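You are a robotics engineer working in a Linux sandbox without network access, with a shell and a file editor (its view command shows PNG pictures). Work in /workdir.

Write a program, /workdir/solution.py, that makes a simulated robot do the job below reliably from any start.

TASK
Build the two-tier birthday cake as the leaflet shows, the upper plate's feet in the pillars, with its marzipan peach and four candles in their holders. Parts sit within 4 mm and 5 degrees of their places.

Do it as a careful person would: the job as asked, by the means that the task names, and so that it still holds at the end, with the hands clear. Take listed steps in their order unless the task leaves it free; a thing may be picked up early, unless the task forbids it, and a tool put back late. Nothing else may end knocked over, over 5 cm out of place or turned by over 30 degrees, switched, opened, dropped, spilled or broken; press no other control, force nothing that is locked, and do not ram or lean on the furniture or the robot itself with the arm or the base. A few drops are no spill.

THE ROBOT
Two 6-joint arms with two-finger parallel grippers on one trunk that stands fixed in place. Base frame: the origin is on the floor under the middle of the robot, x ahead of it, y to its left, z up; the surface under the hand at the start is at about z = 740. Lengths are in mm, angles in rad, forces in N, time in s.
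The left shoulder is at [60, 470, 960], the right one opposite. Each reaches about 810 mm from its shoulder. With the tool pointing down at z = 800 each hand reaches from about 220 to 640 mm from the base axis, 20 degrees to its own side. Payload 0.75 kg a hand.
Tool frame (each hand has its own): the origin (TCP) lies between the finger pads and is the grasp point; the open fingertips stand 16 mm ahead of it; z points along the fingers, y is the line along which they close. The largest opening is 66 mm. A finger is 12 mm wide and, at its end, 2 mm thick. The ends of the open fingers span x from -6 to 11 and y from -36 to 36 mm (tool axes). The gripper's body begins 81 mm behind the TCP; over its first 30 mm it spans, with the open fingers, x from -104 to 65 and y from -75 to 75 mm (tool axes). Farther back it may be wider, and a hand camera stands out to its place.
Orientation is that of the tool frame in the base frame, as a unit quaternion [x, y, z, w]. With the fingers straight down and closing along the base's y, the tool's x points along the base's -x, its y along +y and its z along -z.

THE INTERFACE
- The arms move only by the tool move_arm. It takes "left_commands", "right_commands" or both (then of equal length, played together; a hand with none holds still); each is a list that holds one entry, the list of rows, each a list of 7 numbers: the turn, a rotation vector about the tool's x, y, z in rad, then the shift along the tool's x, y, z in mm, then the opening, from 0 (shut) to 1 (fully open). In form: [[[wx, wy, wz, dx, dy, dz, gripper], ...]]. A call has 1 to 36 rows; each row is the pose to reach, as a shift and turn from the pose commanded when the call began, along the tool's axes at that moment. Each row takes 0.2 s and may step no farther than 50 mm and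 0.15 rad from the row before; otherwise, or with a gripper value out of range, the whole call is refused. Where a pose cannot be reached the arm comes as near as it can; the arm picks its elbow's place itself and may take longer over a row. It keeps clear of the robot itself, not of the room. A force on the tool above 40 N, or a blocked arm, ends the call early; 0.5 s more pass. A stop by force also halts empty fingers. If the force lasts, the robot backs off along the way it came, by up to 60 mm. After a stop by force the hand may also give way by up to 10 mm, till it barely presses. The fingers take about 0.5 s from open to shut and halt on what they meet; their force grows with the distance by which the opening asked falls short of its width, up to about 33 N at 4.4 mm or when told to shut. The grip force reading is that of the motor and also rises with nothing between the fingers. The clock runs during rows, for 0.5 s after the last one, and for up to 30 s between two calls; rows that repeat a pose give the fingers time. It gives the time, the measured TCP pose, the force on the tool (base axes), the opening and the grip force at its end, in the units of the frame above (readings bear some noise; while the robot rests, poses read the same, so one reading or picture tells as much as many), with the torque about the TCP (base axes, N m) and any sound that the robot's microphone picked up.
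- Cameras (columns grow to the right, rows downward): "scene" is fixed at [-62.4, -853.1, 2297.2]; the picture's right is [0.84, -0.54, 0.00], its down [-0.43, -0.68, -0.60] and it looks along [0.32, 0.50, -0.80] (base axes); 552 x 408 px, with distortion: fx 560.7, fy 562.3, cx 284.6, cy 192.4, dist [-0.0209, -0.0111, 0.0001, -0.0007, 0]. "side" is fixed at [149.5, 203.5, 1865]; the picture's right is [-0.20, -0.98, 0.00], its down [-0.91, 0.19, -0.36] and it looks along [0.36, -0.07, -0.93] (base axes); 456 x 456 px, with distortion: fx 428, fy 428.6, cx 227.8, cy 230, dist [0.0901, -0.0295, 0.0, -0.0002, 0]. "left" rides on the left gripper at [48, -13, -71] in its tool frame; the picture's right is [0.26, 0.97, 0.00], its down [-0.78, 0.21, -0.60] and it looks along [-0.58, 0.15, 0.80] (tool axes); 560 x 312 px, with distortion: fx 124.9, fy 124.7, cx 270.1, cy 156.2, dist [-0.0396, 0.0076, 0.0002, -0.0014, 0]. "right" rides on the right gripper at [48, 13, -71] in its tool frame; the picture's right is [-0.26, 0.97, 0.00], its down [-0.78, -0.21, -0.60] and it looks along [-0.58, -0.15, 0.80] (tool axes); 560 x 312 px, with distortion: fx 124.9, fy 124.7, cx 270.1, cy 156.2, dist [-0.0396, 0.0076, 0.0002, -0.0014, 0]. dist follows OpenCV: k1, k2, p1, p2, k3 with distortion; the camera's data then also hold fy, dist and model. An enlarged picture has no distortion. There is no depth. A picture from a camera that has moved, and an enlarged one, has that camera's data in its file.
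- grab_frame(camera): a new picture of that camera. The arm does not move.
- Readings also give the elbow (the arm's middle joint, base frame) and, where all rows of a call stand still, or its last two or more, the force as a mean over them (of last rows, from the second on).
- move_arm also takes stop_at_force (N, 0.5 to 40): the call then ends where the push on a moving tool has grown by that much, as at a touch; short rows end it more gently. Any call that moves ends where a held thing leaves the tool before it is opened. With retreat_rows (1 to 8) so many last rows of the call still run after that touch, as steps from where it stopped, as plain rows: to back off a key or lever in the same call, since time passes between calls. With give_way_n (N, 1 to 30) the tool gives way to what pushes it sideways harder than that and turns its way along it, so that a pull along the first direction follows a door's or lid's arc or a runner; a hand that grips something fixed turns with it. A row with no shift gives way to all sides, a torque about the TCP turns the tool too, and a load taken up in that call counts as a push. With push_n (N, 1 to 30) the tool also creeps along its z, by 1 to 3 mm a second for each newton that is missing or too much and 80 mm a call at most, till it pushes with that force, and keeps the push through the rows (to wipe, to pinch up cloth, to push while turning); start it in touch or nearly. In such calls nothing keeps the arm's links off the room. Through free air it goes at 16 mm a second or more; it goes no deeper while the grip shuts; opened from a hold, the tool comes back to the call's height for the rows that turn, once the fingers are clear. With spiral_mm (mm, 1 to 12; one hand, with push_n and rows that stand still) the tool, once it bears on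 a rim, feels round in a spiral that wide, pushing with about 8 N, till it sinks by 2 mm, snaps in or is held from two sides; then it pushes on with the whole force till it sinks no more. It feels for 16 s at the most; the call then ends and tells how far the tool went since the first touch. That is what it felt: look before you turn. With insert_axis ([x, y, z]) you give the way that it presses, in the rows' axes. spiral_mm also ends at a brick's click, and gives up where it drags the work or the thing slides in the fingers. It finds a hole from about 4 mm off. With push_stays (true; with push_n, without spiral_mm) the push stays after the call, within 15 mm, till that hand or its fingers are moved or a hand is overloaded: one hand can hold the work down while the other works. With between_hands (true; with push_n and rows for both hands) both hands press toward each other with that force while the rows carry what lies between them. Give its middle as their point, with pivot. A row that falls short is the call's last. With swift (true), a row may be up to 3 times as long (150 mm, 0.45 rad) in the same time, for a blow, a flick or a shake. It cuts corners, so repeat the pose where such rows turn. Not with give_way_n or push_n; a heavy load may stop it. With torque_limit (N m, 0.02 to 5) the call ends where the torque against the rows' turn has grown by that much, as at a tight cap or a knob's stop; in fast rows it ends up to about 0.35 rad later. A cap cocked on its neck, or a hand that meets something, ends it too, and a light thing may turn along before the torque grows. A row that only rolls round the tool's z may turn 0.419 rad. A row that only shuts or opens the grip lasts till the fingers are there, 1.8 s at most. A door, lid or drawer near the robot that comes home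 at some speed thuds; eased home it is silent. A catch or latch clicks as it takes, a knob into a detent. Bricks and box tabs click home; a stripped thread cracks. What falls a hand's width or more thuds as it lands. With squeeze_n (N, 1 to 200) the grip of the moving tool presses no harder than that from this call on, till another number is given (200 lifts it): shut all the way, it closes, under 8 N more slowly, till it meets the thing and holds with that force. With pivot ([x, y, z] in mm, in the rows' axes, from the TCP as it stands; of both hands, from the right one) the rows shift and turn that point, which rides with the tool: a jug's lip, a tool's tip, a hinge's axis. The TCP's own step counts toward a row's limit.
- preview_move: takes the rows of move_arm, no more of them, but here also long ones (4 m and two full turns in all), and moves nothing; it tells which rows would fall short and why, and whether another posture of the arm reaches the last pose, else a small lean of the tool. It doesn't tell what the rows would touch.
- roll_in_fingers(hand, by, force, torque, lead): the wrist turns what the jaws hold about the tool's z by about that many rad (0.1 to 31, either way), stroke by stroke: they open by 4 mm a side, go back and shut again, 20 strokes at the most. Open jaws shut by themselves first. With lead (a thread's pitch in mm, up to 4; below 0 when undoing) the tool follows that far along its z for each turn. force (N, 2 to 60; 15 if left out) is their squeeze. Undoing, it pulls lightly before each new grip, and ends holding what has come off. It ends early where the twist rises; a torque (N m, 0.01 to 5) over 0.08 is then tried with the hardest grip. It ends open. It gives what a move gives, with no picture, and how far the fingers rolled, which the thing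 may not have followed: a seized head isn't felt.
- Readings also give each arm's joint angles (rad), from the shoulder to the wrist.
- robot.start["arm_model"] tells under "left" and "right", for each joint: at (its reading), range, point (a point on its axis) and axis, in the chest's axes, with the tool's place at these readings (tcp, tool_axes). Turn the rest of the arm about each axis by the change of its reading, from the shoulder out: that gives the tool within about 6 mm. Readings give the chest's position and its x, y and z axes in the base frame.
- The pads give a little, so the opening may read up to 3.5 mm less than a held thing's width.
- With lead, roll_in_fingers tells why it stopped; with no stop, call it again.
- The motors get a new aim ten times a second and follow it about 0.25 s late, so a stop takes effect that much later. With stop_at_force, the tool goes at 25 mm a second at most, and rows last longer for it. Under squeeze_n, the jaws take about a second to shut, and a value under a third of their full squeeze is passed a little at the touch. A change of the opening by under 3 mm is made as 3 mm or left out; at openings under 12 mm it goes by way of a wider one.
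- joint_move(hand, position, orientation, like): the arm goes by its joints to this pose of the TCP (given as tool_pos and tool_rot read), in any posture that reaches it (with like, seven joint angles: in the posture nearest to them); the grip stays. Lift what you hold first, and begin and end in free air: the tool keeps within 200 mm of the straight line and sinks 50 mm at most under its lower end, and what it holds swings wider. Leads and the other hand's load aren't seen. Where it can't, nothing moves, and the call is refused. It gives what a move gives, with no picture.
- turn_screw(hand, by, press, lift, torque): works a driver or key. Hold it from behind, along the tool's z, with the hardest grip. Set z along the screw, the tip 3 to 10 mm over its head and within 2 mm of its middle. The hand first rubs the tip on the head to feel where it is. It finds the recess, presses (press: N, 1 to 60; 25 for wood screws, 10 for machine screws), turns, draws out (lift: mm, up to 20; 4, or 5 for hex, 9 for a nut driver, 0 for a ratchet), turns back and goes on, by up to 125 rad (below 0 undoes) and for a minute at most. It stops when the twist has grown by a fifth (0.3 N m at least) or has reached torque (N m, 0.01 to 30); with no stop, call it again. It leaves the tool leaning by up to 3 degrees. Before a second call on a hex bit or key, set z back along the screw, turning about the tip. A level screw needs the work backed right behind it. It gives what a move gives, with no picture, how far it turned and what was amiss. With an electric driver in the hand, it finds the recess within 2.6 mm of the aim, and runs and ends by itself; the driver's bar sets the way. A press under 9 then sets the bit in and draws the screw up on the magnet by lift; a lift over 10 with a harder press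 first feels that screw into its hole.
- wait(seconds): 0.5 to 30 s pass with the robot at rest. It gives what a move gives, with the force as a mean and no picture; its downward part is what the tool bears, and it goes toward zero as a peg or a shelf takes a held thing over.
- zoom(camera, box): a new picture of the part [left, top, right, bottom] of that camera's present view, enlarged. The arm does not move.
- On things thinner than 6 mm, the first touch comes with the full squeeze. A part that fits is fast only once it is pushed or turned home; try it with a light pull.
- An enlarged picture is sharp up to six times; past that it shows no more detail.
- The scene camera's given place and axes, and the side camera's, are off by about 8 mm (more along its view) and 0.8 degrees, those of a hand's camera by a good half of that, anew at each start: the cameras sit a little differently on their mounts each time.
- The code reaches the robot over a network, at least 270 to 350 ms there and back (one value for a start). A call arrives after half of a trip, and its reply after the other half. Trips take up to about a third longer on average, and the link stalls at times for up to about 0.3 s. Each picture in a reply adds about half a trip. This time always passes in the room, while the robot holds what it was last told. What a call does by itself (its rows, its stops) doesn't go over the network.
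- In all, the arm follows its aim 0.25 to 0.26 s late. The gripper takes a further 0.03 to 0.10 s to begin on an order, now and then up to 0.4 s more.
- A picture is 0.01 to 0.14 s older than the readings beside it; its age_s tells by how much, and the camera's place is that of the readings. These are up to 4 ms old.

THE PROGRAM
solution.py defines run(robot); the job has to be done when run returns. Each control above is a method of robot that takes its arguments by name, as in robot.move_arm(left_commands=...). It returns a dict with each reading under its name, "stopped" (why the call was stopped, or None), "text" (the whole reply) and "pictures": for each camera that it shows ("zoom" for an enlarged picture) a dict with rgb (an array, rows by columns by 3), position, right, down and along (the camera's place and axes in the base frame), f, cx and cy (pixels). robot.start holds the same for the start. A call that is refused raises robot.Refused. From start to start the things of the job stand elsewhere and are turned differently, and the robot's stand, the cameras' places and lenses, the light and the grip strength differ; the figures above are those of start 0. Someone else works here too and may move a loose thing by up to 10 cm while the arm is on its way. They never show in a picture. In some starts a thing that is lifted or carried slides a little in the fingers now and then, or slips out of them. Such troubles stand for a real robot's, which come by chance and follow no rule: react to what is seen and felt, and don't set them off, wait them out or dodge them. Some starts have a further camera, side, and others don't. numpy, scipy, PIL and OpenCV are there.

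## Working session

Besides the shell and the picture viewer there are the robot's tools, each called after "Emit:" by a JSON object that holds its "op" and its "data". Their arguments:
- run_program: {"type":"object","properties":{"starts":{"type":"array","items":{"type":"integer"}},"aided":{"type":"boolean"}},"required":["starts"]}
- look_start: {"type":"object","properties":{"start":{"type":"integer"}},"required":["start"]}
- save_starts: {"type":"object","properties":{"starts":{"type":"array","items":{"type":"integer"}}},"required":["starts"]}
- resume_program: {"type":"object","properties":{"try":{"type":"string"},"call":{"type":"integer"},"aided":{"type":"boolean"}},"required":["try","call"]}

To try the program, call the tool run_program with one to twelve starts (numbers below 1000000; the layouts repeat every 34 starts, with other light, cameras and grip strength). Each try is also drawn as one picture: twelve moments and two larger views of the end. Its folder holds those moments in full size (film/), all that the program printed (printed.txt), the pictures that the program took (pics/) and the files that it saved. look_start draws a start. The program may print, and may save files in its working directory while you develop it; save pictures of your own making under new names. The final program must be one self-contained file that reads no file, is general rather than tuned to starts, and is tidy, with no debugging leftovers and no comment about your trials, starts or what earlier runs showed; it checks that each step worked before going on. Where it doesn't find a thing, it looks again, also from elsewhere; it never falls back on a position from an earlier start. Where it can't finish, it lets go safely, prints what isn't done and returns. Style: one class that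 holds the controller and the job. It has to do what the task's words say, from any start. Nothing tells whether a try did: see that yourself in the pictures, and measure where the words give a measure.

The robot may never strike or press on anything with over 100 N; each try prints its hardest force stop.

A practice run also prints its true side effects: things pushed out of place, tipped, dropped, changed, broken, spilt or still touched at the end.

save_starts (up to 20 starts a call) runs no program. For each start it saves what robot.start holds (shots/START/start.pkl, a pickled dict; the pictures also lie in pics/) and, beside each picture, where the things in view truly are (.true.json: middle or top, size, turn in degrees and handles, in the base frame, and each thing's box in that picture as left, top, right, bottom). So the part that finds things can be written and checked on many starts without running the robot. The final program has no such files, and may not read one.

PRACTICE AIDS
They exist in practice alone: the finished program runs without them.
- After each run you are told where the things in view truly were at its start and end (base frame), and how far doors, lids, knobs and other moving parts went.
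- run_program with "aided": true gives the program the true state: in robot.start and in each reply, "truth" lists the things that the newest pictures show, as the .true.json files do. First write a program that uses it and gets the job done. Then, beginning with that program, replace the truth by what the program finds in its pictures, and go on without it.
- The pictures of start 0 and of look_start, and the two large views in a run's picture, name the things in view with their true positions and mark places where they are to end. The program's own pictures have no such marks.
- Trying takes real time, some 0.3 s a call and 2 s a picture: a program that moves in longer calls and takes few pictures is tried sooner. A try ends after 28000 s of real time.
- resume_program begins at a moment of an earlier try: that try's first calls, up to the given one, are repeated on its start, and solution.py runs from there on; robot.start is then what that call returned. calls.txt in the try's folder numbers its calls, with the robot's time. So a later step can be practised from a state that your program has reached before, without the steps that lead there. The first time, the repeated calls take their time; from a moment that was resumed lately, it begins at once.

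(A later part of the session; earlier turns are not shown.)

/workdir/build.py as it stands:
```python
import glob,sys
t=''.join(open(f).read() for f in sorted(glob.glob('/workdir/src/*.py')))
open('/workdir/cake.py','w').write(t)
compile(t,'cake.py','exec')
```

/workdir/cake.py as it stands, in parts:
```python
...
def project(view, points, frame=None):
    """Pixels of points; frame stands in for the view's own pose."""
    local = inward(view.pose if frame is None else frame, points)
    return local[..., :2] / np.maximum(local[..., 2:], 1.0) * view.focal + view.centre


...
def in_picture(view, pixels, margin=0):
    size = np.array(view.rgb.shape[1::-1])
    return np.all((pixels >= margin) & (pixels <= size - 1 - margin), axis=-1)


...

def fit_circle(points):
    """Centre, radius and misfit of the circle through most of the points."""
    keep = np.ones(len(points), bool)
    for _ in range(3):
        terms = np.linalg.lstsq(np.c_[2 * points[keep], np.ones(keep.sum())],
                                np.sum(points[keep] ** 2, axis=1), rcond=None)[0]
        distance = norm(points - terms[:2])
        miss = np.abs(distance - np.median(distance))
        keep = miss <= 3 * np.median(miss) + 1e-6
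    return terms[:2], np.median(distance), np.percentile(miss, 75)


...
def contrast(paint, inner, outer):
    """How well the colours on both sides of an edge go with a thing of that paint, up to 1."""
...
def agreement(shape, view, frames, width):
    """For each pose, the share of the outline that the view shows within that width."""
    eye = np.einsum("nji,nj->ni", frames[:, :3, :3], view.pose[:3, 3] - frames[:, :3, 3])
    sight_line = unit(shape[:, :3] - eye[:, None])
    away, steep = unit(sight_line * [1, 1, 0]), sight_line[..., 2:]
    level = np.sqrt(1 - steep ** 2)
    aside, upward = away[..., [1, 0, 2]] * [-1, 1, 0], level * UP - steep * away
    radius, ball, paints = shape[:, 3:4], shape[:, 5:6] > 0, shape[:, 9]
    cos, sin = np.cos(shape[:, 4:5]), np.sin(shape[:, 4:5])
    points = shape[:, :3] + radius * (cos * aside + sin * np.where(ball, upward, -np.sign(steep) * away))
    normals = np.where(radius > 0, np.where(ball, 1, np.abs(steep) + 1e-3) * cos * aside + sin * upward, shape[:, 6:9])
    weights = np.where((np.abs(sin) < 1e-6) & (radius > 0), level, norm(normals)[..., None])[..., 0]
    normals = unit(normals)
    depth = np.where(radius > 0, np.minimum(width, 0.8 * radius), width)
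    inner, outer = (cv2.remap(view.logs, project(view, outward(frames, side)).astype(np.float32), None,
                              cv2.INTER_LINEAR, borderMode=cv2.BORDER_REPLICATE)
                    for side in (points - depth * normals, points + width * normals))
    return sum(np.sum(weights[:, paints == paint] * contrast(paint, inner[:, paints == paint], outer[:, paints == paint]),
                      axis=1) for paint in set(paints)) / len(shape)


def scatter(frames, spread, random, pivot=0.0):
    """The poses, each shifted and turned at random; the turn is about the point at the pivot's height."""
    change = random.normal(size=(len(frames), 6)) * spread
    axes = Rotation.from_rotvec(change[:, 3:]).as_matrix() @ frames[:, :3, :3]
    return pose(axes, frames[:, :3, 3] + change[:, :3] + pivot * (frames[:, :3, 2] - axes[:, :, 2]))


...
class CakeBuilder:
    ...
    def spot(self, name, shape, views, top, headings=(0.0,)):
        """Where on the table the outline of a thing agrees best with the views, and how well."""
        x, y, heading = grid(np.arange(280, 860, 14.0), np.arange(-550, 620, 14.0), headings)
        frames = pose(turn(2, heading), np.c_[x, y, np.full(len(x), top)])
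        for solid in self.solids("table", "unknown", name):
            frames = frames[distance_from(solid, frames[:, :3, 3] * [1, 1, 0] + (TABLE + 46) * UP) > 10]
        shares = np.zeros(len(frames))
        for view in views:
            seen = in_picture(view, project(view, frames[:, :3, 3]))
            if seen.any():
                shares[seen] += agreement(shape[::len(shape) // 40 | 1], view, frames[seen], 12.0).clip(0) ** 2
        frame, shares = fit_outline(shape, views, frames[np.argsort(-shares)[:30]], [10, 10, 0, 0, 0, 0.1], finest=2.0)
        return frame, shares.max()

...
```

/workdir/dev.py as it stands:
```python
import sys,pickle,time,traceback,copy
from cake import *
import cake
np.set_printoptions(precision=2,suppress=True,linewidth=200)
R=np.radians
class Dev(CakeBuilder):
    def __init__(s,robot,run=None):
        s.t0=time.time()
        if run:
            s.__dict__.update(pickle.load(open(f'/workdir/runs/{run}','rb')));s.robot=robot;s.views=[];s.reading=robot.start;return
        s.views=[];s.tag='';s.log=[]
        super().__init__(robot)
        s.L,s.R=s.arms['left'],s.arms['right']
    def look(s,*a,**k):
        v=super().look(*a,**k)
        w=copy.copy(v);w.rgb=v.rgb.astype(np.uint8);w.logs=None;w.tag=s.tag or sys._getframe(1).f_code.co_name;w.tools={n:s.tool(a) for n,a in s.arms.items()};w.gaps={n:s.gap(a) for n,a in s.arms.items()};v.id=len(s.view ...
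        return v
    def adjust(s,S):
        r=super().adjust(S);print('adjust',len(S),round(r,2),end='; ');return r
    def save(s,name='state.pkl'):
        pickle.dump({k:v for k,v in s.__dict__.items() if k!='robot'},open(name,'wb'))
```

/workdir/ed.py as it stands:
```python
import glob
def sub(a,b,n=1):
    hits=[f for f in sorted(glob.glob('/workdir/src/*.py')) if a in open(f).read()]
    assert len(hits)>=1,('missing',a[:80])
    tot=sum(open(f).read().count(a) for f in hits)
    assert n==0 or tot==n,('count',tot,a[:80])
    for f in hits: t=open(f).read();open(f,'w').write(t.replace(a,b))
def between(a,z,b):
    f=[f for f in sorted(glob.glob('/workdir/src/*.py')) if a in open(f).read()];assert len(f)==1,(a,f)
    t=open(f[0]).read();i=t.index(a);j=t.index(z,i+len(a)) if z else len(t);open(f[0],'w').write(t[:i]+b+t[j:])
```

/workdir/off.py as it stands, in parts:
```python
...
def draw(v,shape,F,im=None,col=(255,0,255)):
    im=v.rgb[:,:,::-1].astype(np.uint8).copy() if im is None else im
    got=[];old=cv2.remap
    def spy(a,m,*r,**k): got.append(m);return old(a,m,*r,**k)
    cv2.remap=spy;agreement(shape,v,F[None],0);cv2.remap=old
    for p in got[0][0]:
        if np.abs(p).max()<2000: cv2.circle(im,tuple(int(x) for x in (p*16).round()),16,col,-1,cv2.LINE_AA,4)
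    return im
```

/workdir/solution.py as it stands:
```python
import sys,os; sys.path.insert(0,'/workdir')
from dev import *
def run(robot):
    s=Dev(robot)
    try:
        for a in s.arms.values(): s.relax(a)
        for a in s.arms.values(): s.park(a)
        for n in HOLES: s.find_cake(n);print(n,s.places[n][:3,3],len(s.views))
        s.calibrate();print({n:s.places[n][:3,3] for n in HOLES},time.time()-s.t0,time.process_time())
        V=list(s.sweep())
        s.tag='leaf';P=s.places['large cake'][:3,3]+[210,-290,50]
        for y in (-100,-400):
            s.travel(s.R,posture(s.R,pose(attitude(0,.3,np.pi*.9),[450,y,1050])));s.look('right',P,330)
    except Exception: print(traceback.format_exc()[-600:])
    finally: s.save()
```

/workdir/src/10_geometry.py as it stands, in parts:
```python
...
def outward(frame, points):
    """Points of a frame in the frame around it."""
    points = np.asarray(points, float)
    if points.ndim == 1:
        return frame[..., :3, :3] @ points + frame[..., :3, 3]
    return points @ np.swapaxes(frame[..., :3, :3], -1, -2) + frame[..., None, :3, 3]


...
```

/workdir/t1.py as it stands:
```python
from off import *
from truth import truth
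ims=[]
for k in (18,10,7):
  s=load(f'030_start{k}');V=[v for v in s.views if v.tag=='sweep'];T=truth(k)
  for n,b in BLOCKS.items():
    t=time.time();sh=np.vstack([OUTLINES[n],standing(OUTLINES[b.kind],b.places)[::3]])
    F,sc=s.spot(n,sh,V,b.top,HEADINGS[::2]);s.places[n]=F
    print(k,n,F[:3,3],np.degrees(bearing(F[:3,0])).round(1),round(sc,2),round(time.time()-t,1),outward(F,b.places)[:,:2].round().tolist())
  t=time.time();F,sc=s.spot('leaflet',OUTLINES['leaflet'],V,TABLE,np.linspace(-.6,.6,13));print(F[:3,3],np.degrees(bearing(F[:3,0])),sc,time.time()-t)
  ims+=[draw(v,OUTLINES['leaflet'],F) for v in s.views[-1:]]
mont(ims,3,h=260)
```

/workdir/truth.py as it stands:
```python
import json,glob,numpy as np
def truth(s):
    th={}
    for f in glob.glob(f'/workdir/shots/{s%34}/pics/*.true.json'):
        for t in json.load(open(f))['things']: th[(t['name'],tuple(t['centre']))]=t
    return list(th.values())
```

```bash
cd /workdir && python3 - <<'E'
from ed import *
sub('''            seen = in_picture(view, project(view, frames[:, :3, 3]))
            if seen.any():
                shares[seen] += agreement(shape[::len(shape) // 40 | 1], view, frames[seen], 12.0).clip(0) ** 2
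''','''            seen = np.flatnonzero(in_picture(view, project(view, frames[:, :3, 3])))
            for batch in (seen[k:k + 500] for k in range(0, len(seen), 500)):
                shares[batch] += agreement(shape[::len(shape) // 40 | 1], view, frames[batch], 12.0).clip(0) ** 2
''')
between('''    inner, outer = (cv2.remap(''','''def scatter(''','''    inner, outer = colours_at(view, outward(frames, np.array([points - depth * normals, points + width * normals])))
    return sum(np.nansum(weights[:, own] * contrast(paint, inner[:, own], outer[:, own]), axis=1)
               for paint in set(paints) for own in [paints == paint]) / len(shape)


''')
sub('''def fit_circle(points):''','''def colours_at(view, points):
    """Logarithmic colours that the view shows at the points; NaN outside of it."""
    pixels = project(view, points).astype(np.float32).reshape(-1, points.shape[-2], 2)
    return cv2.remap(view.logs, pixels, None, cv2.INTER_LINEAR, borderValue=(np.nan,) * 3).reshape(points.shape)


def fit_circle(points):''')
E
sed -i 's/for p in got\[0\]\[0\]:/for p in got[0][0]:/' off.py; python3 build.py; python3 t1.py
```

```text
18 pillar block [512.09 240.83 780.  ] -80.0 0.63 6.0 [[541.0, 221.0], [532.0, 270.0], [483.0, 261.0], [492.0, 212.0]]
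18 candle block [ 524.3  -273.57  766.  ] -95.1 0.32 4.2 [[557.0, -188.0], [553.0, -233.0], [549.0, -278.0], [545.0, -323.0]]
[ 742.93 -184.95  740.  ] -1.4244690370613353 0.3209888031706214 2.371375799179077
10 pillar block [387.4  268.85 780.  ] -91.0 0.51 5.8 [[412.0, 243.0], [413.0, 293.0], [363.0, 294.0], [362.0, 244.0]]
10 candle block [ 458.17 -210.5   766.  ] -85.1 0.62 4.3 [[476.0, -121.0], [479.0, -166.0], [483.0, -210.0], [487.0, -255.0]]
[ 673.2  -174.76  740.  ] -4.325237417433657 0.334805632630984 2.3449435234069824
7 pillar block [550.94 226.09 780.  ] -177.7 0.59 6.7 [[527.0, 200.0], [577.0, 202.0], [575.0, 252.0], [525.0, 250.0]]
7 candle block [ 582.15 -233.28  766.  ] -106.0 0.38 4.4 [[630.0, -156.0], [618.0, -199.0], [606.0, -242.0], [593.0, -285.0]]
[ 741.24 -237.08  740.  ] -2.200799662816534 0.6964824933723625 2.40632963180542
```

View /workdir/v.png

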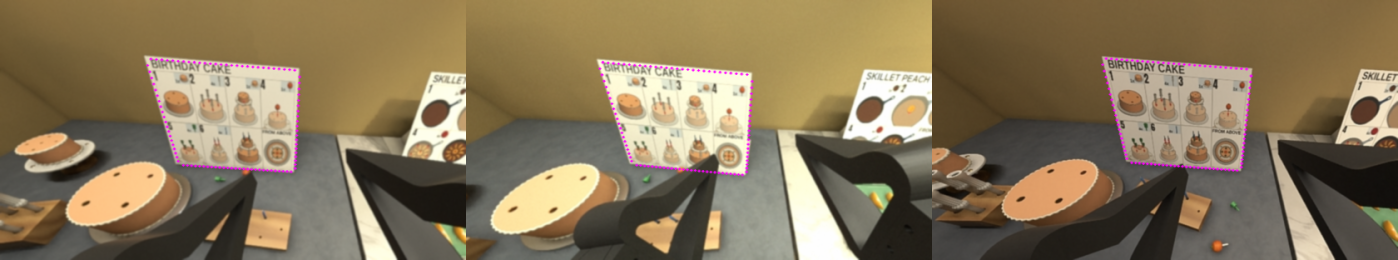

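```bash
cd /workdir && ls runs/025_start13 runs/026_start13; cat runs/025_start13/solution.py runs/026_start13/solution.py 2>/dev/null; cut -c1-170 runs/025_start13/printed.txt | head -70
```

```text
runs/025_start13:
calls.txt
film
film.png
pics
printed.txt
solution.py
state.pkl

runs/026_start13:
calls.txt
film
film.png
pics
printed.txt
solution.py
state.pkl
import sys,os; sys.path.insert(0,'/workdir')
from dev import *
def run(robot):
    s=Dev(robot,'016_start13');a=s.L;a.opening=30
    try:
        s.relax(a)
        C=s.places['small cake'][:3,3].copy();C[2]=784;h=R(5);d=attitude(h,0)[:,2]
        def at(r,z,sl,g): A=attitude(h,R(sl),R(90));return pose(A,C-r*d+[0,0,z]-A@[3.3,-g/2,15.3])
        def tr(): t=s.true('small cake',C);print(t['centre'],t['size'],t['tilt'],t['yaw'],s.reading['left_grip_force'],s.gap(a))
        def pic(): s.look('scene',outward(s.tool(a),[0,0,20]),70)
        s.tag='p';s.line(a,at(85,-5,20,30),20);s.grip(a,66,squeeze_n=8)
        for r in (85,70,55,42,32): s.to(a,at(r,-7,9,66),1,0)
        for k in range(2):
            s.to(a,at(31,-5,6,66));s.relax(a);s.grip(a,56);s.to(a,at(31,-3,7,56));s.relax(a);tr()
            for g in (50,45): s.grip(a,g)
            tr();pic()
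            if k: break
            for r in (38,45,52): s.to(a,at(r,2,7,45));tr()
            s.relax(a);s.grip(a,62);tr()
            for r in (42,32): s.to(a,at(r,-7,7,62),1,0)
        for z,sl in ((8,3),(12,1),(17,-1),(22,-3)): s.to(a,at(31,z,sl,45));tr()
        pic();robot.wait(seconds=15);tr();robot.wait(seconds=15);tr();pic();s.look('left')
        s.go(a,at(29,150,-3,45),seg=.12);L=np.array([580,26.6,905]);A=attitude(R(5),R(-3),R(90));s.go(a,pose(A,L+[0,0,30]-A@[3.3,-23,27]),seg=.12);s.relax(a);tr();pic();s.look('left');robot.wait(seconds=.5)
    finally: s.save()
import sys,os; sys.path.insert(0,'/workdir')
from dev import *
def run(robot):
    s=Dev(robot,'025_start13');a=s.L;b=s.R
    try:
        def tr(): t=s.true('small cake',np.array([580,30,900]));print(t['centre'],t['tilt'],t['yaw'],t['foot_top_z'],s.reading['left_grip_force'],s.gap(a));return t
        def pic(): s.look('left',[600,-10,872],50);s.look('right',[580,27,872],70)
        s.tag='p'
        s.go(b,pose(attitude(R(60),R(25)),[520,-130,900]));s.relax(b)
        P=np.array([580,26.6,890]);A=attitude(R(5.3),R(-5.3),R(90))
        def at(P): return pose(A,P-A@[3.3,-23,30])
        s.line(a,at(P));t=tr();P[:2]+=np.array([580.25,29.25])-t['centre'][:2];P[2]=884;s.to(a,at(P));tr();pic()
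        for z in (880,876,873,870): P[2]=z;s.to(a,at(P));tr()
        pic();s.relax(a);s.grip(a,60);tr();pic();s.line(a,at(P-[75,7,0]),15);tr();pic()
        s.line(a,at(P-[100,0,-40]),30);s.go(a,at(P-[150,-150,-120]));s.go(a,s.park['left'],1)
        print(s.true('cake pillar'),s.true('large cake'))
        s.go(b,pose(attitude(R(20),R(70)),[430,-300,950]))
        for n,Q,yaw in (('holder',[457,-391.6,747],93),('peach',[386,-248.6,750],137)):
            s.tag=n
            for h,sl,ro,z in ((20,70,0,30),(20,90,0,30),(20,90,90,30),(20,90,-90,30),(20,60,0,50)):
                s.go(b,pose(attitude(R(h),R(sl),R(ro)),np.add(Q,[0,0,z])));s.relax(b);s.look('right',Q,20)
            s.look('scene',Q,20);s.look('side',Q,20)
            s.go(b,pose(attitude(R(20),R(70)),[430,-300,900]))
        robot.wait(seconds=.5)
    finally: s.save()
grip 66 65.9 0.1 None
  z813.4 [ 0.8 -1.   1.2] 0.3deg [-7.0, 3.9, 9.4] 65.9
grip 56 57.3 1.0 None
  z810.7 [-0.3  1.4 -0.4] 0.2deg [4.9, -1.7, -4.9] 57.3
[599.0, 429.0, 805.0] [146.0, 146.0, 57.0] 0 -92.0 0.0 57.3
grip 50 50.6 0.5 None
grip 45 44.5 1.8 stopped in row 3 (left hand): the held thing left the tool; the commanded pose is now the measured one
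[601.0, 429.0, 804.0] [146.0, 146.0, 57.0] 3 -92.0 1.8 44.5
  z810.2 [0.2 1.  0.8] 0.6deg [10.2, -1.0, -13.4] 44.5
[595.0, 427.0, 805.0] [146.0, 146.0, 57.0] 3 -92.0 1.9 44.5
  z810.2 [ 0.7 -1.2  2. ] 0.5deg [8.3, -1.0, -6.0] 44.8
[589.0, 425.0, 805.0] [146.0, 146.0, 57.0] 4 -91.0 2.3 44.8
  z810.2 [0.2 0.6 0. ] 0.2deg [8.7, -1.3, -13.0] 44.8
[583.0, 426.0, 805.0] [146.0, 146.0, 57.0] 3 -92.0 2.8 44.8
grip 62 61.8 0.1 None
[582.0, 426.0, 805.0] [146.0, 146.0, 57.0] 0 -92.0 0.1 61.8
  z813.4 [0.3 0.8 1.2] 0.4deg [-6.7, 3.6, 9.4] 61.8
grip 56 56.6 0.9 None
  z810.7 [-0.5 -0.5  0.4] 0.2deg [5.0, -2.9, -9.1] 56.3
[581.0, 426.0, 805.0] [146.0, 146.0, 57.0] 0 -91.0 0.0 56.3
grip 50 50.6 0.2 None
grip 45 44.8 1.9 stopped in row 3 (left hand): the held thing left the tool; the commanded pose is now the measured one
[584.0, 426.0, 805.0] [146.0, 146.0, 57.0] 3 -91.0 1.9 44.8
  z815.3 [ 0.  -0.2 -2.4] 0.6deg [-6.6, 2.6, 8.5] 44.8
[584.0, 425.0, 808.0] [146.0, 146.0, 57.0] 3 -91.0 2.7 44.8
  z818.8 [-0.4 -0.6 -2.2] 0.2deg [-3.1, 0.1, 6.3] 44.8
[583.0, 426.0, 813.0] [146.0, 146.0, 57.0] 1 -91.0 2.6 44.8
  z823.2 [-0.4  1.3 -2. ] 0.5deg [1.5, 1.4, 3.1] 44.8
[582.0, 428.0, 819.0] [146.0, 146.0, 57.0] 1 -91.0 2.3 44.8
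  z827.7 [-0.1 -2.1  1.1] 0.5deg [-5.4, 1.2, 7.9] 44.8
[582.0, 424.0, 828.0] [146.0, 146.0, 57.0] 3 -92.0 2.7 44.8
[583.0, 423.0, 828.0] [146.0, 146.0, 57.0] 3 -92.0 2.7 44.8
[583.0, 423.0, 827.0] [146.0, 146.0, 57.0] 3 -92.0 2.7 44.8
[583.0, 32.0, 951.0] [146.0, 146.0, 57.0] 2 -91.0 2.7 44.8
```

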